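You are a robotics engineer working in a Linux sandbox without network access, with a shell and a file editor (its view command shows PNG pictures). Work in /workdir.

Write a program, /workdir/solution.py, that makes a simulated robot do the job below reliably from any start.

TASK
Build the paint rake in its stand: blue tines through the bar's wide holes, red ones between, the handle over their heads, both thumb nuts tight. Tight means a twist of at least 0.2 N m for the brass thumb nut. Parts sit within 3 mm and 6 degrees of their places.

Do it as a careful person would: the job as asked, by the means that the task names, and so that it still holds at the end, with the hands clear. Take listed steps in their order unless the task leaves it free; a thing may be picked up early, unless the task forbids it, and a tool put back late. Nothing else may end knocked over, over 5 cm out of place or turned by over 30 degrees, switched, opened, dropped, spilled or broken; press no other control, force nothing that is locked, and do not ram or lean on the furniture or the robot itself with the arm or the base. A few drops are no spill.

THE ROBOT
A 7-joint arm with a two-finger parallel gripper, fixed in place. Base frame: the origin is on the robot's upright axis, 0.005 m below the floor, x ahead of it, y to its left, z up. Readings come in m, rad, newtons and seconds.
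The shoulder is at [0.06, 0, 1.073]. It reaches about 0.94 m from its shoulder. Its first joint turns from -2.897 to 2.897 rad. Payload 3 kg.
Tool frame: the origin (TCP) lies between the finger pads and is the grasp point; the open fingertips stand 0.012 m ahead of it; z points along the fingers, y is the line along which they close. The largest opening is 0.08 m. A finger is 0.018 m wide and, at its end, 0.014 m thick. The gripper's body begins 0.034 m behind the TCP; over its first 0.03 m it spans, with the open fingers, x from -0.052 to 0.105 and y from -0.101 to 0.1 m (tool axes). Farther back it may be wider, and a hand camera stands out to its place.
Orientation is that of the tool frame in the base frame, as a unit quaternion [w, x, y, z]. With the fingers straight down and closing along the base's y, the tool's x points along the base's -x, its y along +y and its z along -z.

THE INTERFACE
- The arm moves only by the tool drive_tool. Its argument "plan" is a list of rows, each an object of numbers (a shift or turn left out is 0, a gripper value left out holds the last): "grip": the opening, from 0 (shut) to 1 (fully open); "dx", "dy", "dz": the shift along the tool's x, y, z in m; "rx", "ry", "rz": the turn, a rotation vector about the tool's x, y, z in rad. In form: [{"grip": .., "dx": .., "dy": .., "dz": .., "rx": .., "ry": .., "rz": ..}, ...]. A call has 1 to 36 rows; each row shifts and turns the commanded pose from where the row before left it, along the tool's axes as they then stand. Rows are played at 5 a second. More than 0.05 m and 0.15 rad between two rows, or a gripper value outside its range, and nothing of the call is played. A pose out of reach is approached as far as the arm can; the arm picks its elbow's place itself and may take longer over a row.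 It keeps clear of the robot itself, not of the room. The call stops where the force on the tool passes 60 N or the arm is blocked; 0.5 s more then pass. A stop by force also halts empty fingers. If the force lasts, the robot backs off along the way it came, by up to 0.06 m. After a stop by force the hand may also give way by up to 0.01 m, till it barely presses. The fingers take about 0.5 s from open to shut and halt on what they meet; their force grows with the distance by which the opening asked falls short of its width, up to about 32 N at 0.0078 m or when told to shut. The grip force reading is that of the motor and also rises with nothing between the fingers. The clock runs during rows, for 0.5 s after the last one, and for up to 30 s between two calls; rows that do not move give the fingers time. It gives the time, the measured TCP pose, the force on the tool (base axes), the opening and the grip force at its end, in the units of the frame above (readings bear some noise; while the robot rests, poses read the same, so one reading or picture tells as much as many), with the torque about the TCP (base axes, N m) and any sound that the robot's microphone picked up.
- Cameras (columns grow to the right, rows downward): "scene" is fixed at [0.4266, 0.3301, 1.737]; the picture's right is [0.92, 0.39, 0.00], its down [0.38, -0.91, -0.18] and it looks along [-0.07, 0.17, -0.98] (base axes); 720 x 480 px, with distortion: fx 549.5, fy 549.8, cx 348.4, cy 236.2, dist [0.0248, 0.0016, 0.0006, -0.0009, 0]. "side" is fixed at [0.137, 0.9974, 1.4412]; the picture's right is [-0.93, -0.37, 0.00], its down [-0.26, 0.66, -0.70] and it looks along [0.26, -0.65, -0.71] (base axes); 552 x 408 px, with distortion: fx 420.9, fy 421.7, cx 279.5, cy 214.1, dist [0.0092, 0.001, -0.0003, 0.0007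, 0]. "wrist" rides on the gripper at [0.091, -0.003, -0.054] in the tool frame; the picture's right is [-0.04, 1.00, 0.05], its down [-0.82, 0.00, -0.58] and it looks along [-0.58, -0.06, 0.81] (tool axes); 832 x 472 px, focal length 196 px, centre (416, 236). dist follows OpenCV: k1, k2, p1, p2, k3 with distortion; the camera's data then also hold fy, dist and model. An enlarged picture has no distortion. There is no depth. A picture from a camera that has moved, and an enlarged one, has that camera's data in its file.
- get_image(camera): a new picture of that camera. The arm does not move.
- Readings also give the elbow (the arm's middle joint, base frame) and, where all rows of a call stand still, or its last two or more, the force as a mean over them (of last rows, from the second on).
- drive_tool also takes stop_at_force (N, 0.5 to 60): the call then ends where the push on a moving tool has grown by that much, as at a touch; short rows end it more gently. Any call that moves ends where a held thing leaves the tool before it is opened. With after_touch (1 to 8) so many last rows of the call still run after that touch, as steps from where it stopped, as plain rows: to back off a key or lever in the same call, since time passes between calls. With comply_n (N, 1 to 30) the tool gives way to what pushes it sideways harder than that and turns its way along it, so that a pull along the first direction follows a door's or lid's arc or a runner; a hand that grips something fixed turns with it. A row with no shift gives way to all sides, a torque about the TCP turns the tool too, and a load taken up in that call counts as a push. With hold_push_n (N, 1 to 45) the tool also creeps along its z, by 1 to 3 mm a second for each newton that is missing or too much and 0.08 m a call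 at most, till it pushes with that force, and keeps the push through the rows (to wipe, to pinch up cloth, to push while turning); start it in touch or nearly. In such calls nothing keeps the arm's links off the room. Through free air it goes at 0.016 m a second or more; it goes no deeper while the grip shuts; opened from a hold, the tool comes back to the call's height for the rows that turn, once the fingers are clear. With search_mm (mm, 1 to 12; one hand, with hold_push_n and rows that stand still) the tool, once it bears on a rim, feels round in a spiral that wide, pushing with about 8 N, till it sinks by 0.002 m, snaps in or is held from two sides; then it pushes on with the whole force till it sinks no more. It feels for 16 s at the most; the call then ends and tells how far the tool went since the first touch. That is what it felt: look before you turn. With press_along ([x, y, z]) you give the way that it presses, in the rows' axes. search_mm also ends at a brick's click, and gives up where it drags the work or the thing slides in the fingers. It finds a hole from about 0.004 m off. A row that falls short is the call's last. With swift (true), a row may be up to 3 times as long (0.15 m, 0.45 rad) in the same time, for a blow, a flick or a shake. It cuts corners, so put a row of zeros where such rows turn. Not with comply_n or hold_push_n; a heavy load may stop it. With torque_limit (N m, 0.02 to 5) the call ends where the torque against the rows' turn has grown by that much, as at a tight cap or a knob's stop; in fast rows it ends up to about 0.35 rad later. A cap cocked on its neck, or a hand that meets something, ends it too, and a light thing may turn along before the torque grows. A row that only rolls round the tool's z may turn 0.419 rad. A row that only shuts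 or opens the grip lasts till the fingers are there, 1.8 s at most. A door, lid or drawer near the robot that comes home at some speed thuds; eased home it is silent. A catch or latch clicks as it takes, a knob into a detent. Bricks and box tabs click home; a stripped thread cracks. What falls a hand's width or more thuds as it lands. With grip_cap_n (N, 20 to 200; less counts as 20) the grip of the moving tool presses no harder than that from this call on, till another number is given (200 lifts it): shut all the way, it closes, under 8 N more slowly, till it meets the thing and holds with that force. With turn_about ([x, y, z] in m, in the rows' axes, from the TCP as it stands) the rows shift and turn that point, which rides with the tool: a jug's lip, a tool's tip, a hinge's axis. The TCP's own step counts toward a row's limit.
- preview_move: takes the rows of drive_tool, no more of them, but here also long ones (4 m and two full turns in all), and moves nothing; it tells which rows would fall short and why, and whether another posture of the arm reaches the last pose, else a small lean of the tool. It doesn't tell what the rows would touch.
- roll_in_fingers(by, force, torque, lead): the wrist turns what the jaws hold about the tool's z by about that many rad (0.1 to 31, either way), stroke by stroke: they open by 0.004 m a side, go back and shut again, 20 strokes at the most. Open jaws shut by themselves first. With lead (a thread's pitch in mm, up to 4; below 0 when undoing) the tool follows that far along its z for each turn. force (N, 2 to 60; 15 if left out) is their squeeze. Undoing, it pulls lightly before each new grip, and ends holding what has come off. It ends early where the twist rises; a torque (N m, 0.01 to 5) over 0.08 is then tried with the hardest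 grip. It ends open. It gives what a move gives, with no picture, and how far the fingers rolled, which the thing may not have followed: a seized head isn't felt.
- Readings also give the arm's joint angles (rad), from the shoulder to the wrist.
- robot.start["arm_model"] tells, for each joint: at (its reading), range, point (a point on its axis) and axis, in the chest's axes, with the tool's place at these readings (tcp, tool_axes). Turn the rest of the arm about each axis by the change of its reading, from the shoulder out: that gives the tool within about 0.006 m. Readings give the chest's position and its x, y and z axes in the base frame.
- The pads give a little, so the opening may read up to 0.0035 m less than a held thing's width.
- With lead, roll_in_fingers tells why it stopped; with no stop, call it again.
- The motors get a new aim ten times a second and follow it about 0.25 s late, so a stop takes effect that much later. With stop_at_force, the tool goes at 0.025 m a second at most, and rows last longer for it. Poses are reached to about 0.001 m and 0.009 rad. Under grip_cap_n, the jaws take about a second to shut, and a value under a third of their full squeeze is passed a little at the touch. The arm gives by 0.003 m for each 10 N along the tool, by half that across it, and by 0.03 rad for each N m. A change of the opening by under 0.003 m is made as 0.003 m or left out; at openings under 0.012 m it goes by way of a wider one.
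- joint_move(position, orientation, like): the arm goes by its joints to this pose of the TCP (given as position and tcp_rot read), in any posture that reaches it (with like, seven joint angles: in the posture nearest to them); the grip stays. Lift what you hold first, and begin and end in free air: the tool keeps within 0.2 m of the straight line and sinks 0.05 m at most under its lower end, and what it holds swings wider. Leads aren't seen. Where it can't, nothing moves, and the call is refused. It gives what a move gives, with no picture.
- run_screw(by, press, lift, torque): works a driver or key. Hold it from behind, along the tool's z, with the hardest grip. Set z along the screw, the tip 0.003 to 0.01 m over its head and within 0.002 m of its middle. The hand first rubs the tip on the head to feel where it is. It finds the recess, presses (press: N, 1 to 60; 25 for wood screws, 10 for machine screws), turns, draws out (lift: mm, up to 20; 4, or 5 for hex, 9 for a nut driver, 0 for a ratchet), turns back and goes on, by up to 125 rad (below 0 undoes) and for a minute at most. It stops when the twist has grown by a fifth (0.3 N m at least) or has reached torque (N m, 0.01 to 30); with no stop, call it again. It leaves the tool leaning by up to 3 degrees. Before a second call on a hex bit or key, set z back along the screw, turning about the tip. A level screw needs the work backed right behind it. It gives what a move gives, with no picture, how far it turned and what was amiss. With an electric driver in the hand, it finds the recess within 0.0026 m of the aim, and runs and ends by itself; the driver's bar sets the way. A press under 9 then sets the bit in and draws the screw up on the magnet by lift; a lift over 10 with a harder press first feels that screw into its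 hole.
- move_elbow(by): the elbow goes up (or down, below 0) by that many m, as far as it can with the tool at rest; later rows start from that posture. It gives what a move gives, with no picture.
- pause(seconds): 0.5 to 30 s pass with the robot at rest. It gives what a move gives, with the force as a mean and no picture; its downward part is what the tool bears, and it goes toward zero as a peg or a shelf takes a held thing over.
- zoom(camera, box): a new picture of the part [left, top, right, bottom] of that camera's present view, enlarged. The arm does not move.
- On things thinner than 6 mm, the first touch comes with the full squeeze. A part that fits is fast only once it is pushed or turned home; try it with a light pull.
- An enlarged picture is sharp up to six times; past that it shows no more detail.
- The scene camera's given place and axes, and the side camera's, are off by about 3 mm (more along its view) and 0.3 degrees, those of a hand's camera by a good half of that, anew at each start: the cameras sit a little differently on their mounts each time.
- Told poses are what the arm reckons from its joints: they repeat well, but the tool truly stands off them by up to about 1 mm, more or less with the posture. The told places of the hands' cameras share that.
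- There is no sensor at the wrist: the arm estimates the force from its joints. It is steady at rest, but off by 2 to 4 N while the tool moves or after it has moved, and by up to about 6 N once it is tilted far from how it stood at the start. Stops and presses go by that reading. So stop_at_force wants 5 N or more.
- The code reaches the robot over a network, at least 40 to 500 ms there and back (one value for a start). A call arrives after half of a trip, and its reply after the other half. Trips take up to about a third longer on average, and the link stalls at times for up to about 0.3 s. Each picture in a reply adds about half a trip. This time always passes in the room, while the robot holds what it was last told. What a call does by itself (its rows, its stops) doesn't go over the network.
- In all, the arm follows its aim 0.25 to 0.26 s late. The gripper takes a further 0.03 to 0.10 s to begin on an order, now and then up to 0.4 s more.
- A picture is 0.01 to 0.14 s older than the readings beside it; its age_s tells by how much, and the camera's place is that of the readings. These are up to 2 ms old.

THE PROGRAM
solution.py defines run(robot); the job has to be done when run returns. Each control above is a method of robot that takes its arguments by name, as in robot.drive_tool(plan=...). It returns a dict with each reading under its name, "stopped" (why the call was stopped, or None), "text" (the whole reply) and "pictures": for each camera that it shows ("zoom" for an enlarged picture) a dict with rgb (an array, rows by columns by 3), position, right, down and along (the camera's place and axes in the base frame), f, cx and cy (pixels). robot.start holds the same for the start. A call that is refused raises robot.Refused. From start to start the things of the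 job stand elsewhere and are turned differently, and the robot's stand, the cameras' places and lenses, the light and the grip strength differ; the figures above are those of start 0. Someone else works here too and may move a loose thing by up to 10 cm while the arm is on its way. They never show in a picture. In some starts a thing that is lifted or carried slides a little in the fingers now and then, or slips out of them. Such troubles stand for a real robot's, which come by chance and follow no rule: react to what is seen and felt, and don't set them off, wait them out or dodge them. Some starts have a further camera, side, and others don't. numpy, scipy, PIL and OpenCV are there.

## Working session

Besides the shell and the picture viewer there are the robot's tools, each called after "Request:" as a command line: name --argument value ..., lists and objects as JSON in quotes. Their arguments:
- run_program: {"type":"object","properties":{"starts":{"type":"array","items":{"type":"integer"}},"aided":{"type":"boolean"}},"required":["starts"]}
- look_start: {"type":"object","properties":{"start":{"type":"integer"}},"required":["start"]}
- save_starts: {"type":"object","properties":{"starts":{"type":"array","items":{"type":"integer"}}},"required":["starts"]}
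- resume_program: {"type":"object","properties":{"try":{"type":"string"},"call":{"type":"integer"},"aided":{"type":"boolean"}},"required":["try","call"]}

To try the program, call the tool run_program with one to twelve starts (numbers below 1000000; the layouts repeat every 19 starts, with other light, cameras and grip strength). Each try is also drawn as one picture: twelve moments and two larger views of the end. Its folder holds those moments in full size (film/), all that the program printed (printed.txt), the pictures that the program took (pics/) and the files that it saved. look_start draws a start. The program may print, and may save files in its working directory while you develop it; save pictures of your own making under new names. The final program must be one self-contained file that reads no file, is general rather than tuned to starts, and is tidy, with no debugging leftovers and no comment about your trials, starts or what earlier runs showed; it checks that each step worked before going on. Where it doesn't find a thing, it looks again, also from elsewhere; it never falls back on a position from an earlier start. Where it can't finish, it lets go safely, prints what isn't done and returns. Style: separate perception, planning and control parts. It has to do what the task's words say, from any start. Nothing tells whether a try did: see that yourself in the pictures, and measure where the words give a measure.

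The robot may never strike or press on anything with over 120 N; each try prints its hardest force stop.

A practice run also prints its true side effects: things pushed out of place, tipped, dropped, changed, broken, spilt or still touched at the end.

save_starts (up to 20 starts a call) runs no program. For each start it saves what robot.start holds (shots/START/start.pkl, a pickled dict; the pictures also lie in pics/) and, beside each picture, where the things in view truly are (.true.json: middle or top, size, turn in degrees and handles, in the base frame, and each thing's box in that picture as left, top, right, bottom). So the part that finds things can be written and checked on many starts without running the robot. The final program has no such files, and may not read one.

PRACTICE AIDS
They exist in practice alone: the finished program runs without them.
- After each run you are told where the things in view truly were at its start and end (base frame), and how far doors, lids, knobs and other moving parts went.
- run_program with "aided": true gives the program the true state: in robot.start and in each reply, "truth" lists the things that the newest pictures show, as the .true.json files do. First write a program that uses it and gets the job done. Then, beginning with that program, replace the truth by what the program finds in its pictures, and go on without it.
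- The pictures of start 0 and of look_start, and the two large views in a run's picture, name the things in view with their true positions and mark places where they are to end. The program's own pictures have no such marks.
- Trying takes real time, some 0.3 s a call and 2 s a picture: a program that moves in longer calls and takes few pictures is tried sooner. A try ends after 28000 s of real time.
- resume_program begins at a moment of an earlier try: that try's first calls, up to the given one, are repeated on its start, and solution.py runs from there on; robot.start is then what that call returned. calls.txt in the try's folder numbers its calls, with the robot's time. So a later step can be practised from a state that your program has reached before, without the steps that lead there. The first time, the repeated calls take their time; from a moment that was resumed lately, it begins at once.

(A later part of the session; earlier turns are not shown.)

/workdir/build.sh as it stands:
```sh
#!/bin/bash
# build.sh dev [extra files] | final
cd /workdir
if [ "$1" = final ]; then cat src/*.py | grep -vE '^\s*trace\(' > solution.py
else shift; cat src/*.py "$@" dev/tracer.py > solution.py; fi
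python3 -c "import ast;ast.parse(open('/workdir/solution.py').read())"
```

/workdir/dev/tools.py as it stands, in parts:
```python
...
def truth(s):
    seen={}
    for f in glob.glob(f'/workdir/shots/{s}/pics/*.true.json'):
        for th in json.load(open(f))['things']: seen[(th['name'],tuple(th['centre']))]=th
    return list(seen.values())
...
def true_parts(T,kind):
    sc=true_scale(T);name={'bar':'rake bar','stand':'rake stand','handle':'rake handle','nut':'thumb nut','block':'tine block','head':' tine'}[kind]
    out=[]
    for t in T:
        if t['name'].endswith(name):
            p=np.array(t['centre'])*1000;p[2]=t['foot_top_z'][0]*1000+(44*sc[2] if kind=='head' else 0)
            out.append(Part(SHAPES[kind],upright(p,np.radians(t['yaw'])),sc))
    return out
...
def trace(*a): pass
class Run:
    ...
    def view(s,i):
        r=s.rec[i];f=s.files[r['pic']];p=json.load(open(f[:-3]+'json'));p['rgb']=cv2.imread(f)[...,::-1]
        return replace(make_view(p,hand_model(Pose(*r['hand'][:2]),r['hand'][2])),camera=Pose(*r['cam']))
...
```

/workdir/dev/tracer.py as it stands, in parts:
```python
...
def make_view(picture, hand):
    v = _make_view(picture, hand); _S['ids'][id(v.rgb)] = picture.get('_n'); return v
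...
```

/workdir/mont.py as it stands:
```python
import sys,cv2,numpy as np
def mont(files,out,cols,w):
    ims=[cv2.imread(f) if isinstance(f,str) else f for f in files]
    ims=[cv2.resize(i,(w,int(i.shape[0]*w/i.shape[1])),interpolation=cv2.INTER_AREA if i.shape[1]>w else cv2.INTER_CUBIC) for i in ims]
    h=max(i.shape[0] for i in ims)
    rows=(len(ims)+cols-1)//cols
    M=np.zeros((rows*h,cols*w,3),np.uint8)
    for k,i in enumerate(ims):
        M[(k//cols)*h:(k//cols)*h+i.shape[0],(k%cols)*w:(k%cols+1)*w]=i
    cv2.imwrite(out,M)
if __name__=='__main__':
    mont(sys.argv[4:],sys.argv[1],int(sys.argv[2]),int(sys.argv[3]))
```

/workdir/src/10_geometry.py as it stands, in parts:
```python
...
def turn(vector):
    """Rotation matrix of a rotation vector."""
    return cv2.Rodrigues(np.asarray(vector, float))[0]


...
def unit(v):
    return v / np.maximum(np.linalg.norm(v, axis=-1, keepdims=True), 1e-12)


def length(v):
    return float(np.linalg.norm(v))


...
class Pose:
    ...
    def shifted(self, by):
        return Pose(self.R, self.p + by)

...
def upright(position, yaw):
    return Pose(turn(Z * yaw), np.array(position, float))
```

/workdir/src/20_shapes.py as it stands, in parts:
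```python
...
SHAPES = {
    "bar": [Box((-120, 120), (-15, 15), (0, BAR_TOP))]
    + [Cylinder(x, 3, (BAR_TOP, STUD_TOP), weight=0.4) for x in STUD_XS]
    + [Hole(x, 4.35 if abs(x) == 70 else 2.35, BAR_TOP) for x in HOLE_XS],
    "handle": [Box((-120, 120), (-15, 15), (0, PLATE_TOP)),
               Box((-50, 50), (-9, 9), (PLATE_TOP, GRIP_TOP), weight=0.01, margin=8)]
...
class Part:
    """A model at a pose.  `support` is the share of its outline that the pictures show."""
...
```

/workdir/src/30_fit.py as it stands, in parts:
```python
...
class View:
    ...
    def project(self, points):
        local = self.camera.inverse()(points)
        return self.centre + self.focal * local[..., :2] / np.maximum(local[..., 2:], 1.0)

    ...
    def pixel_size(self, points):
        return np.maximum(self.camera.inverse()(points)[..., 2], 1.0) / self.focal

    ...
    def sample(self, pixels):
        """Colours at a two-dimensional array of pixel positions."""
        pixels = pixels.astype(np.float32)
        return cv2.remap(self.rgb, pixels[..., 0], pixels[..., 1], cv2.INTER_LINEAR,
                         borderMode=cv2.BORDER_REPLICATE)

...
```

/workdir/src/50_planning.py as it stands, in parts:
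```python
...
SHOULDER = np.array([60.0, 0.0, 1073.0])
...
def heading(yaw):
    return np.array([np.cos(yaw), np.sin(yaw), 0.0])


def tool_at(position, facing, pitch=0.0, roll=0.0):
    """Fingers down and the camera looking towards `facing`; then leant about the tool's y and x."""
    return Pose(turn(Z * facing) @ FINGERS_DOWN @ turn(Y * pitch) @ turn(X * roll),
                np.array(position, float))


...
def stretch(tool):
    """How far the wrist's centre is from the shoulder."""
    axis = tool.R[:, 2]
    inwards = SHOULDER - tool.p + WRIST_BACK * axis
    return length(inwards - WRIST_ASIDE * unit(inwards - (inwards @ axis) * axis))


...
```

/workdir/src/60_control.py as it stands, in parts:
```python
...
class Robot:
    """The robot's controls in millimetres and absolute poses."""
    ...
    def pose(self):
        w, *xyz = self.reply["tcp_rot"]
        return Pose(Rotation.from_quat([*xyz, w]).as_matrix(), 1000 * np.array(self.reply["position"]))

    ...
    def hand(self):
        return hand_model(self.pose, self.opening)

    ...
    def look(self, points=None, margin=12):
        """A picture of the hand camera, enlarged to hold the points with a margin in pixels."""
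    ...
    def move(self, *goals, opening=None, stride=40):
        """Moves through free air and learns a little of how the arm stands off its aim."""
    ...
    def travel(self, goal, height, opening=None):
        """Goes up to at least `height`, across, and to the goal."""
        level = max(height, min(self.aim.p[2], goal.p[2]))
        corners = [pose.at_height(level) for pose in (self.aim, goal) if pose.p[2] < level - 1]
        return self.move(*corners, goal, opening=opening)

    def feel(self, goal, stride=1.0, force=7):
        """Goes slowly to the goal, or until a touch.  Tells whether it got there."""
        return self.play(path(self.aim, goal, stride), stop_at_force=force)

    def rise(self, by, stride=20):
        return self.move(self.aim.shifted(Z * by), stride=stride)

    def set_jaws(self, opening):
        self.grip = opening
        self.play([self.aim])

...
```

```bash
cd /workdir && cat dev/reach.py && python3 dev/reach.py | head -70; python3 mont.py v/m1.png 3 620 shots/{2,4,12,14,15,34}/pics/*scene.png
```

```text
exec(open('/workdir/dev/tools.py').read())
for s in range(19):
    T=truth(s)+truth(s+19)
    T=list({(t['name'],tuple(t['centre'])):t for t in T}.values())
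    sd=true_parts(T,'stand')[0]
    def d(p):
        r=length(p[:2]-[60,0]);return round(np.hypot(r-88,p[2]+207-1073))
    print(s,'studs',[d(sd.at([x,0,130])) for x in(-100,100)],'tines',sorted(d(p.at([0,0,12])) for p in true_parts(T,'head')),'nuts',[d(p.at([0,0,14])) for p in true_parts(T,'nut')],'bar',d(true_parts(T,'bar')[0].at([0,0,14])),'handle',d(true_parts(T,'handle')[0].at([0,0,30])))
st=pickle.load(open(f'shots/0/start.pkl','rb'));P=np.array(st['arm_model']['point'])*1000
print(length(P[3]-P[1]),length(P[4]-P[3]))
0 studs [622, 640] tines [606, 624, 641, 644, 658, 677] nuts [694, 704] bar 570 handle 480
1 studs [545, 525] tines [510, 521, 535, 553, 563, 576] nuts [605, 518] bar 425 handle 464
2 studs [614, 597] tines [654, 654, 657, 695, 695, 696] nuts [732, 619] bar 526 handle 556
3 studs [576, 601] tines [567, 589, 610, 610, 614, 631, 653] nuts [585, 581] bar 422 handle 523
4 studs [692, 668] tines [614, 635, 650, 658, 670, 671, 691] nuts [698, 682] bar 529 handle 573
5 studs [542, 553] tines [575, 581, 589, 617, 623, 631] nuts [623, 560] bar 432 handle 477
6 studs [645, 649] tines [576, 602, 611, 631, 636, 663] nuts [692, 586] bar 511 handle 556
7 studs [544, 551] tines [524, 551, 561, 579, 586, 613] nuts [649, 577] bar 421 handle 540
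8 studs [553, 541] tines [558, 579, 600, 603, 620, 643] nuts [600, 542] bar 422 handle 462
9 studs [514, 592] tines [596, 628, 631, 661, 661, 693] nuts [578, 602] bar 450 handle 519
10 studs [544, 539] tines [476, 481, 489, 523, 528, 536] nuts [568, 618] bar 386 handle 536
11 studs [502, 543] tines [440, 440, 459, 460, 479, 482, 497, 497, 518] nuts [418, 499, 498] bar 368 handle 453
12 studs [669, 660] tines [597, 620, 629, 645, 651, 674] nuts [755, 786] bar 547 handle 671
13 studs [662, 597] tines [621, 644, 653, 667, 674, 697] nuts [697, 630, 697] bar 537 handle 566
14 studs [673, 658] tines [630, 632, 636, 674, 676, 681] nuts [724, 754] bar 495 handle 677
15 studs [619, 725] tines [645, 645, 657, 658, 671, 671, 688, 699, 700, 713] nuts [786, 789] bar 548 handle 652
16 studs [513, 510] tines [550, 557, 566, 595, 601, 610] nuts [605, 601] bar 404 handle 503
17 studs [632, 664] tines [607, 628, 648, 649, 668, 688] nuts [688, 633] bar 513 handle 583
18 studs [488, 478] tines [542, 559, 577, 577, 593, 610] nuts [473, 544, 472, 543] bar 382 handle 412
326.5851190731139 392.7282648346054
```

View /workdir/v/m1.png

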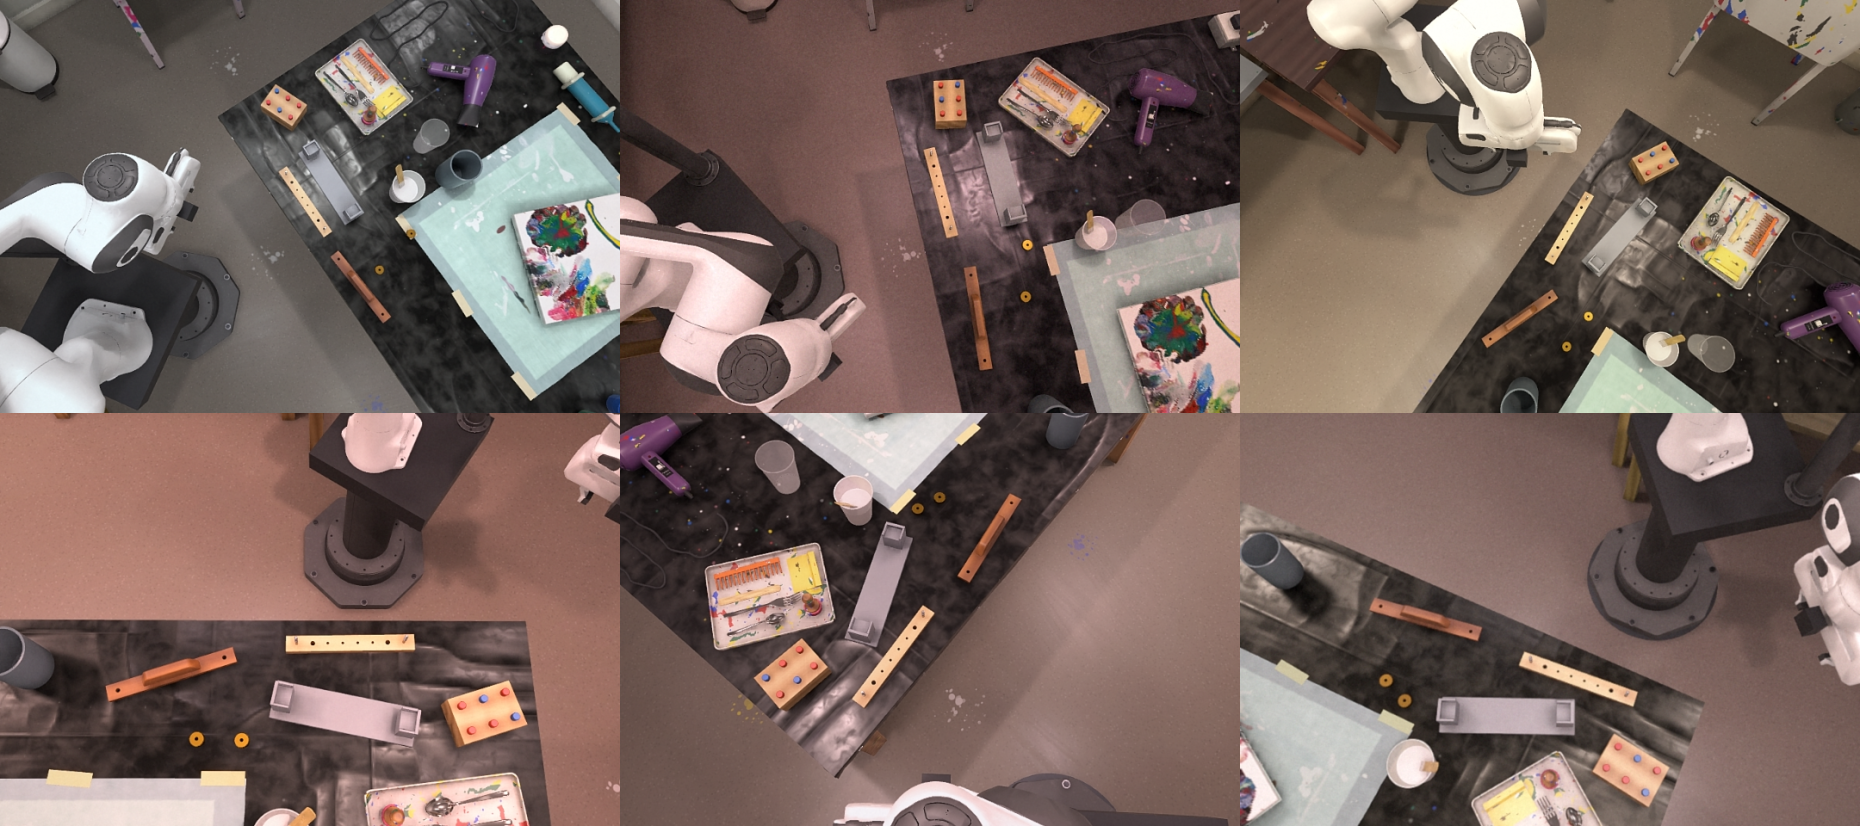

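```bash
cd /workdir && python3 - <<'EOF'
exec(open('/workdir/dev/tools.py').read())
for s in (15,34,53):
    T=truth(s)
    for k in ('stand','nut','block','bar','handle'):
        for p in true_parts(T,k): print(s,k,p.pose.p,np.degrees(p.pose.yaw),p.scale)
    st=pickle.load(open(f'shots/{s}/start.pkl','rb'));print(st['position'],st['joint angles'])
print(st['arm_model'])
for t in truth(15): print(t['name'],t['centre'],t['size'])
EOF
```

```text
15 stand [600. 527. 719.] -14.0 [1.02 1.02 0.94]
15 nut [794. 453. 719.] -9.0 [1.02 1.02 0.94]
15 nut [826. 403. 719.] -177.0 [1.02 1.02 0.94]
15 bar [446. 485. 719.] -33.0 [1.02 1.02 0.94]
15 handle [731. 285. 719.] -29.000000000000004 [1.02 1.02 0.94]
[0.1596, 0.3963, 1.0491] [1.297, -0.398, 0.026, 2.545, 0.01, 0.993, 1.316]
34 stand [600. 527. 719.] -14.0 [1.02 1.02 0.94]
34 nut [794. 453. 719.] -9.0 [1.02 1.02 0.94]
34 nut [826. 403. 719.] -177.0 [1.02 1.02 0.94]
34 block [395. 683. 719.] -45.0 [1.02 1.02 0.94]
34 bar [446. 485. 719.] -33.0 [1.02 1.02 0.94]
34 handle [731. 286. 719.] -29.000000000000004 [1.02 1.02 0.94]
[0.0844, 0.5492, 0.9731] [1.527, 0.126, -0.002, 2.18, 0.0, 0.836, 1.527]
53 stand [600. 527. 719.] -14.0 [1.02 1.02 0.94]
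53 nut [794. 453. 719.] -9.0 [1.02 1.02 0.94]
53 nut [826. 403. 719.] -177.0 [1.02 1.02 0.94]
53 bar [446. 485. 719.] -33.0 [1.02 1.02 0.94]
53 handle [731. 285. 719.] -29.000000000000004 [1.02 1.02 0.94]
[0.0115, 0.4721, 0.986] [0.574, -0.216, 1.091, 2.419, 0.258, 0.841, 1.482]
{'at': [0.57491, -0.2166, 1.09135, 2.41868, 0.25883, 0.84142, 1.48161], 'range': [[-2.86234, 2.86234], [-1.72788, 1.72788], [-2.86234, 2.86234], [0.10472, 3.03687], [-2.86234, 2.86234], [-0.57596, 3.12414], [-3.64774, 2.07694]], 'point': [[0.06, 0.0, 0.0], [0.06, 0.0, 0.0], [0.003, -0.0369, 0.3086], [-0.0056, 0.0447, 0.3168], [0.0035, 0.3846, 0.1202], [0.0035, 0.3846, 0.1202], [0.0114, 0.4722, 0.0131]], 'axis': [[0.0, 0.0, 1.0], [-0.5437, 0.8393, 0.0], [-0.1803, -0.1168, 0.9766], [-0.9781, -0.084, -0.1906], [0.0662, 0.7423, -0.6668], [-0.996, 0.089, 0.0001], [-0.0002, -0.0006, -1.0]], 'slides': [False, False, False, False, False, False, False], 'tcp': [0.0113, 0.4721, -0.0869], 'tool_axes': [[-1.0, 0.0, 0.0002], [0.0, 1.0, -0.0006], [-0.0002, -0.0006, -1.0]]}
grey rake stand [0.6, 0.527, 0.749] [0.267, 0.071, 0.06]
rake bar [0.446, 0.485, 0.741] [0.244, 0.031, 0.045]
broad blue tine [0.38, 0.667, 0.751] [0.013, 0.013, 0.052]
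fine red tine [0.351, 0.695, 0.751] [0.013, 0.013, 0.052]
fine red tine [0.409, 0.638, 0.751] [0.013, 0.013, 0.052]
fine red tine [0.411, 0.698, 0.751] [0.013, 0.013, 0.052]
fine red tine [0.44, 0.67, 0.751] [0.013, 0.013, 0.052]
broad blue tine [0.382, 0.727, 0.751] [0.013, 0.013, 0.052]
rake handle [0.731, 0.285, 0.738] [0.244, 0.031, 0.037]
brass thumb nut [0.794, 0.453, 0.725] [0.026, 0.026, 0.013]
brass thumb nut [0.826, 0.403, 0.725] [0.026, 0.026, 0.013]
```

```bash
cd /workdir && cat > dev/x1.py <<'EOF'


def run(api):
    robot = Robot(api)
    table = 719.
    b = np.radians(38)
    def at(s, z, pitch=0., facing=None):
        t = tool_at(SHOULDER * [1, 1, 0] + heading(b) * 300 + Z * z, b if facing is None else facing)
        t = Pose(turn(np.cross(heading(b), Z) * pitch) @ t.R, t.p)
        while stretch(t) < s: t = t.shifted(0.2 * heading(b))
        return t
    robot.travel(at(650, table + 180), table + 250)
    for s in (680, 695, 700, 705, 710, 713, 716, 718, 722, 730):
        g = at(s, table + 180)
        robot.move(g)
        trace('stretch', s, stretch(robot.pose), robot.pose.p - g.p, robot.reply['joint angles'])
    robot.move(at(700, table + 180))
    for s, f in ((712, 1.0), (712, 2.5), (712, -1.3)):
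        g = at(s, table + 180, 0, b + f)
        robot.move(g)
        trace('stretch', s, stretch(robot.pose), robot.pose.p - g.p, robot.reply['joint angles'])
    for pitch, f in ((0.3, 0), (0.3, 1.57), (0.5, 1.57), (0.5, 3.1), (0.75, 3.1)):
        g = at(700, table + 200, pitch, b + f)
        robot.move(g)
        trace('pitched', pitch, f, g.p, stretch(robot.pose), robot.pose.p - g.p, robot.reply['joint angles'])
        api.get_image(camera='side')
    # push the stand by its near pillar
    stand = Part(SHAPES['stand'], upright([600, 527, 719], np.radians(-14)), np.array([1.02, 1.02, .94]))
    p = stand.at([-110, 0, 50])
    f = stand.pose.yaw
    robot.travel(tool_at(p + Z * 60, f), table + 200, 70)
    robot.feel(tool_at(p, f), 4)
    robot.set_jaws(0)
    robot.move(robot.aim.shifted(Z * 4), stride=1)
    robot.move(robot.aim.shifted(Z * 4), stride=1)
    robot.move(robot.aim.shifted(-Z * 8), stride=1)
    for i in range(3):
        robot.move(robot.aim.shifted(-heading(b) * 10), stride=2)
    robot.set_jaws(70)
    robot.rise(80)
    trace('v', robot.look())
EOF
./build.sh dev dev/x1.py
```

```text
(no output)
```

Request:
run_program --starts '[15]' --aided true

```text
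start 15: the program ran to its end; ended at 70 s after 40 calls; force stops 1, the hardest at 60 N; side effects: none; picture: runs/011_start15/film.png
truly, at the start (base frame, m): grey rake stand middle [0.6, 0.527, 0.749], turned -14.0 degrees; rake bar middle [0.446, 0.485, 0.741], turned -33.0 degrees; broad blue tine middle [0.38, 0.667, 0.751], turned 47.0 degrees; fine red tine middle [0.351, 0.695, 0.751], turned 27.0 degrees; fine red tine middle [0.409, 0.638, 0.751], turned -63.0 degrees; fine red tine middle [0.411, 0.698, 0.751], turned -59.0 degrees; fine red tine middle [0.44, 0.67, 0.751], turned 15.0 degrees; broad blue tine middle [0.382, 0.727, 0.751], turned -121.0 degrees; rake handle middle [0.731, 0.285, 0.738], turned -29.0 degrees; brass thumb nut middle [0.794, 0.453, 0.725], turned -9.0 degrees; brass thumb nut middle [0.826, 0.403, 0.725], turned -177.0 degrees
truly, at the end (base frame, m): grey rake stand middle [0.578, 0.502, 0.749], turned -12.0 degrees; rake bar middle [0.441, 0.476, 0.741], turned -31.0 degrees; broad blue tine middle [0.38, 0.667, 0.751], turned 47.0 degrees; fine red tine middle [0.351, 0.695, 0.751], turned 27.0 degrees; fine red tine middle [0.409, 0.638, 0.751], turned -63.0 degrees; fine red tine middle [0.411, 0.698, 0.751], turned -59.0 degrees; fine red tine middle [0.44, 0.67, 0.751], turned 15.0 degrees; broad blue tine middle [0.382, 0.727, 0.751], turned -121.0 degrees; rake handle middle [0.731, 0.285, 0.738], turned -29.0 degrees; brass thumb nut middle [0.794, 0.453, 0.725], turned -9.0 degrees; brass thumb nut middle [0.826, 0.403, 0.725], turned -177.0 degrees; rubber dabber middle [0.545, 0.664, 0.757], turned -73.0 degrees; tine block middle [0.395, 0.683, 0.742], turned -45.0 degrees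; plastic paint spreader middle [0.628, 0.696, 0.726], turned -71.0 degrees; teaspoon middle [0.502, 0.78, 0.729], turned -69.0 degrees; fork middle [0.544, 0.773, 0.731], turned -73.0 degrees
```

```bash
cd /workdir && sed -E "s/\('(fine red|broad blue) tine', \([^)]*\), [^)]*\)//g" runs/011_start15/log.txt | cut -c1-420
```

```text
  #1 pause 0 {'seconds': 0.5} t 1.10 [ 159.5  396.3 1049.1] F [0.0, 0.1, 0.1] Mz -0.01 open 79.90 0.00 q [0.03 2.54 1.32]
  truth ('brass thumb nut', (0.794, 0.453, 0.725), -9.0, 0) ('brass thumb nut', (0.826, 0.403, 0.725), -177.0, 0)       ('grey rake stand', (0.6, 0.527, 0.749), -14.0, 0) ('rake bar', (0.446, 0.485, 0.741), -33.0, 0) ('rake handle', (0.731, 0.285, 0.738), -29.0, 0)
  #3 drive 16  t 5.00 [641.7 453.  899.1] F [-0.9, -0.1, 1.1] Mz 0.14 open 79.90 0.10 q [-0.21  1.35 -0.09]
   moved [-0.08 -1.16 -0.1 ] [-1.89 -0.65  1.39]
  #4 drive 2  t 6.20 [664.1 471.8 898.5] F [-0.6, 0.3, 1.1] Mz 0.09 open 79.90 0.10 q [-0.2   1.14 -0.08]
   moved [ 0.69 -0.14  0.5 ] [-1.89 -0.65  1.39]
stretch 680 679.15 [-0.46 -0.54 -0.5 ] [0.787, 0.909, -0.199, 1.136, 0.176, 1.112, -0.077]
  #5 drive 2  t 7.20 [676.5 481.6 898.9] F [-1.1, -0.1, 0.5] Mz 0.12 open 79.90 0.10 q [-0.19  0.99 -0.07]
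   moved [ 0.09 -0.05  0.1 ] [-1.89 -0.65  1.39]
stretch 695 694.95 [-0.04 -0.09 -0.1 ] [0.77, 0.99, -0.194, 0.99, 0.176, 1.176, -0.066]
  #6 drive 2  t 8.20 [680.5 484.9 898.6] F [-1.2, -0.1, 0.5] Mz 0.14 open 79.90 0.00 q [-0.19  0.93 -0.06]
   moved [-0.09  0.09  0.4 ] [-1.89 -0.65  1.39]
stretch 700 700.12 [ 0.02  0.13 -0.4 ] [0.763, 1.023, -0.19, 0.93, 0.176, 1.201, -0.063]
  #7 drive 2  t 9.20 [684.1 487.3 899.3] F [-1.1, -0.1, 0.0] Mz 0.11 open 79.90 0.10 q [-0.19  0.88 -0.06]
   moved [ 0.59 -0.24 -0.3 ] [-1.89 -0.65  1.39]
stretch 705 704.46 [-0.32 -0.55  0.3 ] [0.757, 1.052, -0.188, 0.876, 0.176, 1.225, -0.059]
  #8 drive 2  t 10.20 [688.8 490.8 899.2] F [-1.4, -0.2, 0.5] Mz 0.13 open 79.90 0.10 q [-0.18  0.78 -0.05]
   moved [-0.27 -0.37 -0.2 ] [-1.89 -0.65  1.39]
stretch 710 710.31 [ 0.44 -0.13  0.2 ] [0.745, 1.101, -0.185, 0.784, 0.175, 1.267, -0.052]
  #9 drive 2  t 11.20 [690.6 492.8 899. ] F [-1.8, 1.0, 0.1] Mz 0.16 open 79.90 0.10 q [-0.19  0.71 -0.04]
   moved [0.08 0.1  0.  ] [5.02 3.84 1.39]
stretch 713 713.89 [-0.12  0.02  0.  ] [0.742, 1.141, -0.187, 0.712, 0.169, 1.302, -0.045]
  #10 drive 2  t 12.30 [693.2 495.  898.4] F [-1.6, 1.3, 0.0] Mz 0.15 open 79.90 0.00 q [-0.18  0.62 -0.04]
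   moved [-0.32  0.23  0.6 ] [5.02 3.84 1.39]
stretch 716 717.27 [ 0.11  0.38 -0.6 ] [0.731, 1.19, -0.183, 0.623, 0.169, 1.342, -0.038]
  #11 drive 2  t 13.30 [695.1 495.9 899.1] F [-0.7, -0.2, 0.7] Mz 0.12 open 79.90 0.10 q [-0.18  0.58 -0.04]
   moved [-0.37 -0.23 -0.1 ] [-1.24 -2.54  1.39]
stretch 718 718.00 [0.44 0.05 0.1 ] [0.723, 1.213, -0.178, 0.578, 0.173, 1.356, -0.038]
  #12 drive 2  t 15.50 [696.2 497.6 900.1] F [-0.2, -0.4, 0.3] Mz 0.00 open 79.90 0.00 q [0.44 0.45 0.08]
   moved [ 1.71  0.43 -1.1 ] [ 0.06 -6.32 -0.5 ]
stretch 722 719.16 [-1.62 -0.72  1.1 ] [0.55, 1.299, 0.436, 0.454, -0.426, 1.422, 0.077]
  #13 drive 2  t 16.30 [696.1 497.7 900.2] F [-0.4, -0.5, 0.4] Mz 0.00 open 79.90 0.10 q [0.44 0.45 0.08] out of reach, approached as far as the arm can: row 1 (row 1: the arm is stretched; short by 0.01 m and 0.0 rad)
   moved [0. 0. 0.] [0. 0. 0.]
stretch 730 719.15 [-8.02 -5.54  1.2 ] [0.552, 1.299, 0.436, 0.454, -0.426, 1.422, 0.077]
  #14 drive 2  t 17.50 [680.9 484.4 898.8] F [-2.1, -0.4, 1.3] Mz -0.02 open 79.90 0.10 q [0.47 0.93 0.15]
   moved [-0.1  -0.55  0.2 ] [ 2.6  -7.56 -0.5 ]
  #15 drive 9  t 20.00 [690.1 492.4 898.9] F [-1.4, -1.5, 1.0] Mz -0.01 open 79.90 0.00 q [ 0.56  0.71 -0.86]
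   moved [-0.22 -0.19  0.1 ] [-2.82 -0.13 -2.33]
stretch 712 712.92 [ 0.16  0.24 -0.1 ] [0.443, 1.189, 0.555, 0.712, -0.524, 1.339, -0.86]
  #16 drive 12  t 23.00 [690.1 492.3 898.8] F [-1.8, -1.7, -0.5] Mz -0.05 open 79.90 0.00 q [ 0.67  0.72 -2.33]
   moved [ 0.17 -0.14  0.2 ] [-0.02  2.   -4.37]
stretch 712 712.04 [ 0.16  0.14 -0.2 ] [0.401, 1.208, 0.668, 0.721, -0.637, 1.351, -2.334]
  #17 drive 29  t 29.40 [690.1 492.5 898.8] F [0.6, -0.6, 0.8] Mz -0.09 open 79.90 0.10 q [0.26 0.73 1.37]
   moved [0.07 0.37 0.2 ] [ 1.9  -0.63 -2.13]
stretch 712 712.84 [ 0.16  0.34 -0.2 ] [0.555, 1.138, 0.26, 0.73, -0.244, 1.297, 1.368]
  #18 drive 13  t 32.60 [726.3 520.5 918.7] F [-2.4, -1.1, 0.5] Mz 0.11 open 79.90 0.10 q [0.47 0.9  0.17]
   moved [-0.2  -0.06  0.38] [ 1.96  3.62 -2.31]
pitched 0.30 0 [726.03 520.36 919.  ] 701.11 [ 0.27  0.14 -0.3 ] [0.426, 1.098, 0.469, 0.901, -0.499, 0.934, 0.175]
  #20 drive 13  t 36.00 [726.2 520.3 918.7] F [-1.7, 1.1, 1.0] Mz 0.15 open 79.90 0.00 q [ 0.63  0.9  -1.33]
   moved [ 0.15 -0.01  0.32] [3.5  4.07 0.21]
pitched 0.30 1.57 [726.03 520.36 919.  ] 699.67 [ 0.17 -0.06 -0.3 ] [0.351, 1.134, 0.634, 0.904, -0.677, 0.958, -1.335]
  #22 drive 3  t 37.30 [750.6 539.9 919.9] F [-0.5, -0.7, 0.2] Mz 0.09 open 79.90 0.10 q [ 0.6   0.9  -1.29]
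   moved [-0.27 -0.6  -0.7 ] [ 2.74  2.45 -0.17]
pitched 0.50 1.57 [750.61 539.57 919.  ] 699.89 [-0.01  0.33  0.9 ] [0.36, 1.176, 0.604, 0.895, -0.737, 0.721, -1.295]
  #24 drive 12  t 40.50 [750.8 539.2 918.8] F [0.4, -0.9, 0.6] Mz 0.20 open 79.90 0.10 q [ 0.8   0.87 -2.78]
   moved [-0.15  0.41  0.14] [-0.21 -0.49 -1.68]
pitched 0.50 3.10 [750.61 539.57 919.  ] 700.08 [ 0.19 -0.37 -0.2 ] [0.288, 1.241, 0.796, 0.874, -0.948, 0.785, -2.777]
  #26 drive 3  t 41.80 [771.2 556.3 919. ] F [0.4, -1.4, 1.5] Mz 0.15 open 79.90 0.00 q [ 0.72  0.84 -2.67]
   moved [ 0.07 -0.52  0.09] [-1.11 -3.71  3.57]
pitched 0.75 3.10 [771.42 555.82 919.  ] 700.51 [-0.22  0.48  0.  ] [0.312, 1.297, 0.723, 0.845, -1.058, 0.485, -2.669]
  #28 drive 36  t 49.70 [491.4 554.3 856.8] F [-1.5, -1.1, 0.9] Mz 0.17 open 70.00 0.00 q [0.3  1.56 1.3 ]
  truth ('tine block', (0.395, 0.683, 0.742), -45.0, 0)
  #29 drive 2  t 50.70 [491.4 554.1 826.5] F [-0.2, -1.0, 1.4] Mz 0.10 open 70.00 0.00 q [0.28 1.55 1.31]
   moved [-0.27  0.02 -0.5 ] [-1.98  0.24 -3.82]
  #30 drive 16 {'stop_at_force': 7} t 54.50 [491.2 555.  765.9] F [-0.9, -1.2, 1.9] Mz 0.11 open 70.00 0.00 q [0.25 1.51 1.32]
  #31 drive 1  t 56.00 [490.9 554.  765.3] F [0.0, -0.1, 1.9] Mz 0.14 open 42.80 31.10 q [0.25 1.51 1.32]
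  #32 drive 6  t 57.80 [490.6 553.6 765.3] F [1.7, -3.8, -4.5] Mz 0.60 open 42.80 30.30 q [0.25 1.52 1.32]
   moved [ 0.39 -0.66  4.7 ] [ 1.74 -2.23 -1.84]
  #33 drive 6  t 59.60 [490.5 553.8 767.9] F [-5.3, -0.5, -9.8] Mz -0.70 open 42.80 30.60 q [0.26 1.52 1.31]
  truth ('grey rake stand', (0.599, 0.527, 0.75), -14.0, 1)
   moved [ 0.38 -0.22  4.22] [ 0.52 10.82  3.11]
  #34 drive 10  t 62.20 [491.3 554.9 765.3] F [2.4, 4.0, -7.4] Mz 0.60 open 42.80 31.00 q [0.25 1.51 1.33]
  truth ('grey rake stand', (0.6, 0.527, 0.749), -15.0, 0)
   moved [-0.27  1.12 -2.87] [ 0.81 -5.66 11.79]
  #35 drive 6  t 63.50 [489.8 552.2 765.4] F [-2.0, 0.2, -2.5] Mz 0.06 open 42.80 31.10 q [0.25 1.53 1.33] STOP stopped in row 4: the force on the tool passed its limit at 60 N (the readings are from after the stop); the commanded pose is now the measured one stops so far: 1, the hardest at 60 N stopped in row 4: the force on the tool passed its limit at 60 N (the readings are from after the stop); the commanded pose
  truth ('grey rake stand', (0.599, 0.524, 0.749), -15.0, 0)
   moved [0. 0. 0.] [0. 0. 0.]
  #36 drive 6  t 65.30 [485.6 546.1 765.4] F [6.4, 2.4, -2.9] Mz 0.74 open 42.80 30.60 q [0.25 1.57 1.31] stops so far: 1, the hardest at 60 N
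  truth ('grey rake stand', (0.595, 0.521, 0.749), -13.0, 0)
   moved [-3.55  0.99  0.01] [ -0.03  -0.02 -24.07]
  #37 drive 6  t 67.00 [477.7 540.1 765.5] F [6.4, 6.0, -5.3] Mz 1.08 open 42.80 31.10 q [0.25 1.62 1.31] stops so far: 1, the hardest at 60 N
  truth ('grey rake stand', (0.587, 0.516, 0.749), -13.0, 0)
   moved [-2.08  0.72 -0.1 ] [ -0.03  -0.02 -24.6 ]
  #38 drive 1  t 68.50 [476.3 542.9 765.5] F [-1.7, 6.5, -2.9] Mz 0.79 open 68.70 0.10 q [0.26 1.61 1.29] stops so far: 1, the hardest at 60 N
  truth ('grey rake stand', (0.584, 0.509, 0.749), -11.0, 0) ('rake bar', (0.445, 0.482, 0.741), -33.0, 0)
  #39 drive 6  t 70.20 [474.1 539.3 846.1] F [-1.0, -2.4, 0.5] Mz -0.03 open 69.70 0.10 q [0.28 1.67 1.32] stops so far: 1, the hardest at 60 N
  truth ('grey rake stand', (0.578, 0.502, 0.749), -12.0, 0) ('rake bar', (0.441, 0.476, 0.741), -31.0, 0)
   moved [ 2.06 -1.2  -0.66] [ 2.   -0.22 15.5 ]
v [pic 6 rec 0]
END real 34.91 pics 7
```

View /workdir/runs/011_start15/film.png

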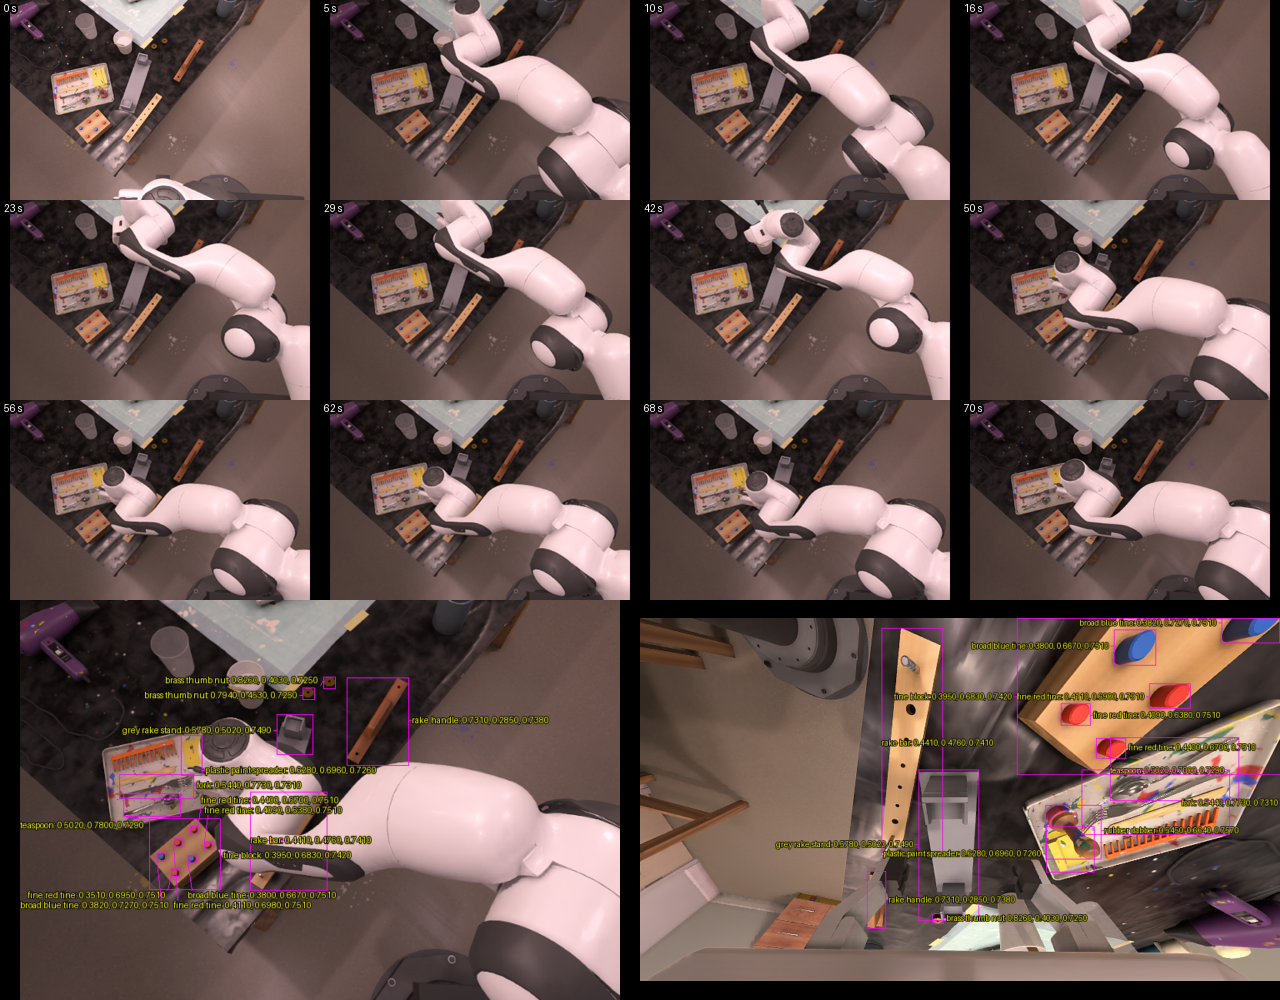

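```bash
cd /workdir && cat > dev/x1.py <<'EOF'


def run(api):
    robot = Robot(api)
    side = make_view(api.get_image(camera='side')['pictures']['side'], robot.hand)
    p = np.array([420., 330., 1050.])
    d = unit(side.camera.p - p)
    az = np.arctan2(d[1], d[0]); el = np.arcsin(d[2])
    trace(az, el, length(side.camera.p - p))
    for f, o in ((0, 80), (np.pi / 2, 30), (np.pi, 30), (-np.pi / 2, 0), (0, 0)):
        t = tool_at(p, az + f)
        t = Pose(turn(np.cross(heading(az), Z) * el) @ t.R, p)
        robot.move(t, opening=o)
        robot.set_jaws(o)
        c = side.project(robot.pose([0, 0, -70]))
        w = 260 / side.pixel_size(p)
        v = make_view(api.zoom(camera='side', box=[int(c[0] - w), int(c[1] - w * .74), int(c[0] + w), int(c[1] + w * .74)])['pictures']['zoom'], robot.hand)
        trace('v', v)
        c = side.project(robot.pose([0, 0, -20]))
        w = 115 / side.pixel_size(p)
        v = make_view(api.zoom(camera='side', box=[int(c[0] - w), int(c[1] - w * .74), int(c[0] + w), int(c[1] + w * .74)])['pictures']['zoom'], robot.hand)
        trace('w', v)
EOF
./build.sh dev dev/x1.py
```

```text
(no output)
```

Request:
run_program --starts '[0]' --aided true

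```text
start 0: the program ran to its end; ended at 7 s after 6 calls; force stops 0; side effects: none; picture: runs/012_start0/film.png
truly, at the start (base frame, m): grey rake stand middle [0.459, 0.591, 0.756], turned -28.0 degrees; rake bar middle [0.61, 0.335, 0.748], turned 145.0 degrees; broad blue tine middle [0.248, 0.681, 0.757], turned -91.0 degrees; fine red tine middle [0.224, 0.708, 0.757], turned 120.0 degrees; fine red tine middle [0.272, 0.655, 0.757], turned -164.0 degrees; fine red tine middle [0.277, 0.708, 0.757], turned 4.0 degrees; fine red tine middle [0.301, 0.682, 0.757], turned 27.0 degrees; broad blue tine middle [0.253, 0.735, 0.757], turned 152.0 degrees; rake handle middle [0.342, 0.478, 0.745], turned -34.0 degrees; brass thumb nut middle [0.67, 0.47, 0.733], turned -23.0 degrees; brass thumb nut middle [0.619, 0.545, 0.733], turned 6.0 degrees
truly, at the end (base frame, m): grey rake stand middle [0.459, 0.591, 0.756], turned -28.0 degrees; rake bar middle [0.61, 0.335, 0.748], turned 145.0 degrees; broad blue tine middle [0.248, 0.681, 0.757], turned -91.0 degrees; fine red tine middle [0.224, 0.708, 0.757], turned 120.0 degrees; fine red tine middle [0.272, 0.655, 0.757], turned -164.0 degrees; fine red tine middle [0.277, 0.708, 0.757], turned 4.0 degrees; fine red tine middle [0.301, 0.682, 0.757], turned 27.0 degrees; broad blue tine middle [0.253, 0.735, 0.757], turned 152.0 degrees; rake handle middle [0.342, 0.478, 0.745], turned -34.0 degrees; brass thumb nut middle [0.67, 0.47, 0.733], turned -23.0 degrees; brass thumb nut middle [0.619, 0.545, 0.733], turned 6.0 degrees
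CRASH  getattr(s._a, name)(**k)
             ~~~~~~~~~~~~~~~~~~~^^^^^
           ~~~~~~~~~~~~^^
Refused: -60 is not a number from 0 to 408
```

```bash
cd /workdir && python3 - <<'EOF'
s=open('dev/x1.py').read()
s=s.replace("p = np.array([420., 330., 1050.])","p = np.array([380., 470., 930.])")
s=s.replace("box=[int(c[0] - w), int(c[1] - w * .74), int(c[0] + w), int(c[1] + w * .74)]","box=np.clip([int(c[0] - w), int(c[1] - w * .74), int(c[0] + w), int(c[1] + w * .74)],0,[552,408,552,408]).tolist()").replace("w = 260","w = 220")
open('dev/x1.py','w').write(s)
EOF
./build.sh dev dev/x1.py
```

```text
(no output)
```

Request:
run_program --starts '[0]' --aided true

```text
start 0: the program ran to its end; ended at 31 s after 23 calls; force stops 0; side effects: none; picture: runs/013_start0/film.png
truly, at the start (base frame, m): grey rake stand middle [0.459, 0.591, 0.756], turned -28.0 degrees; rake bar middle [0.61, 0.335, 0.748], turned 145.0 degrees; broad blue tine middle [0.248, 0.681, 0.757], turned -91.0 degrees; fine red tine middle [0.224, 0.708, 0.757], turned 120.0 degrees; fine red tine middle [0.272, 0.655, 0.757], turned -164.0 degrees; fine red tine middle [0.277, 0.708, 0.757], turned 4.0 degrees; fine red tine middle [0.301, 0.682, 0.757], turned 27.0 degrees; broad blue tine middle [0.253, 0.735, 0.757], turned 152.0 degrees; rake handle middle [0.342, 0.478, 0.745], turned -34.0 degrees; brass thumb nut middle [0.67, 0.47, 0.733], turned -23.0 degrees; brass thumb nut middle [0.619, 0.545, 0.733], turned 6.0 degrees
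truly, at the end (base frame, m): grey rake stand middle [0.459, 0.591, 0.756], turned -28.0 degrees; rake bar middle [0.61, 0.335, 0.748], turned 145.0 degrees; broad blue tine middle [0.248, 0.681, 0.757], turned -91.0 degrees; fine red tine middle [0.224, 0.708, 0.757], turned 120.0 degrees; fine red tine middle [0.272, 0.655, 0.757], turned -164.0 degrees; fine red tine middle [0.277, 0.708, 0.757], turned 4.0 degrees; fine red tine middle [0.301, 0.682, 0.757], turned 27.0 degrees; broad blue tine middle [0.253, 0.735, 0.757], turned 152.0 degrees; rake handle middle [0.342, 0.478, 0.745], turned -34.0 degrees; brass thumb nut middle [0.67, 0.47, 0.733], turned -23.0 degrees; brass thumb nut middle [0.619, 0.545, 0.733], turned 6.0 degrees; tine block middle [0.263, 0.695, 0.749], turned -47.0 degrees; teaspoon middle [0.402, 0.77, 0.736], turned 6.0 degrees; white-tipped stir stick middle [0.687, 0.638, 0.792], turned 179.0 degrees; rubber dabber middle [0.528, 0.783, 0.764], turned 2.0 degrees; fork middle [0.42, 0.807, 0.739], turned 2.0 degrees
```

```bash
cd /workdir && cat > dev/hand.py <<'EOF'
exec(open('/workdir/dev/tools.py').read())
R=Run('013_start0');ims=[]
for i,ax in ((0,1),(2,0),(4,1),(6,0)):
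    v=R.view(i);T=v.hand.pose
    k=2.6;a=np.arange(-130,130,1/k);z=np.arange(-170,25,1/k)
    A,Zz=np.meshgrid(a,z);P=np.zeros(A.shape+(3,));P[...,ax]=A;P[...,2]=Zz
    im=np.clip(v.sample(v.project(T(P))),0,255).astype(np.uint8)[...,::-1].copy()
    for t in range(-120,121,20):
        cv2.line(im,(int((t+130)*k),0),(int((t+130)*k),im.shape[0]),(0,200,0),1);cv2.putText(im,str(t),(int((t+130)*k),12),0,.4,(0,255,255))
    for t in range(-160,21,20):
        cv2.line(im,(0,int((t+170)*k)),(im.shape[1],int((t+170)*k)),(0,200,0),1);cv2.putText(im,str(t),(0,int((t+170)*k)),0,.4,(0,255,255))
    ims.append(im)
mont(ims,'/workdir/v/m1.png',2,676)
EOF
python3 dev/hand.py
```

```text
(no output)
```

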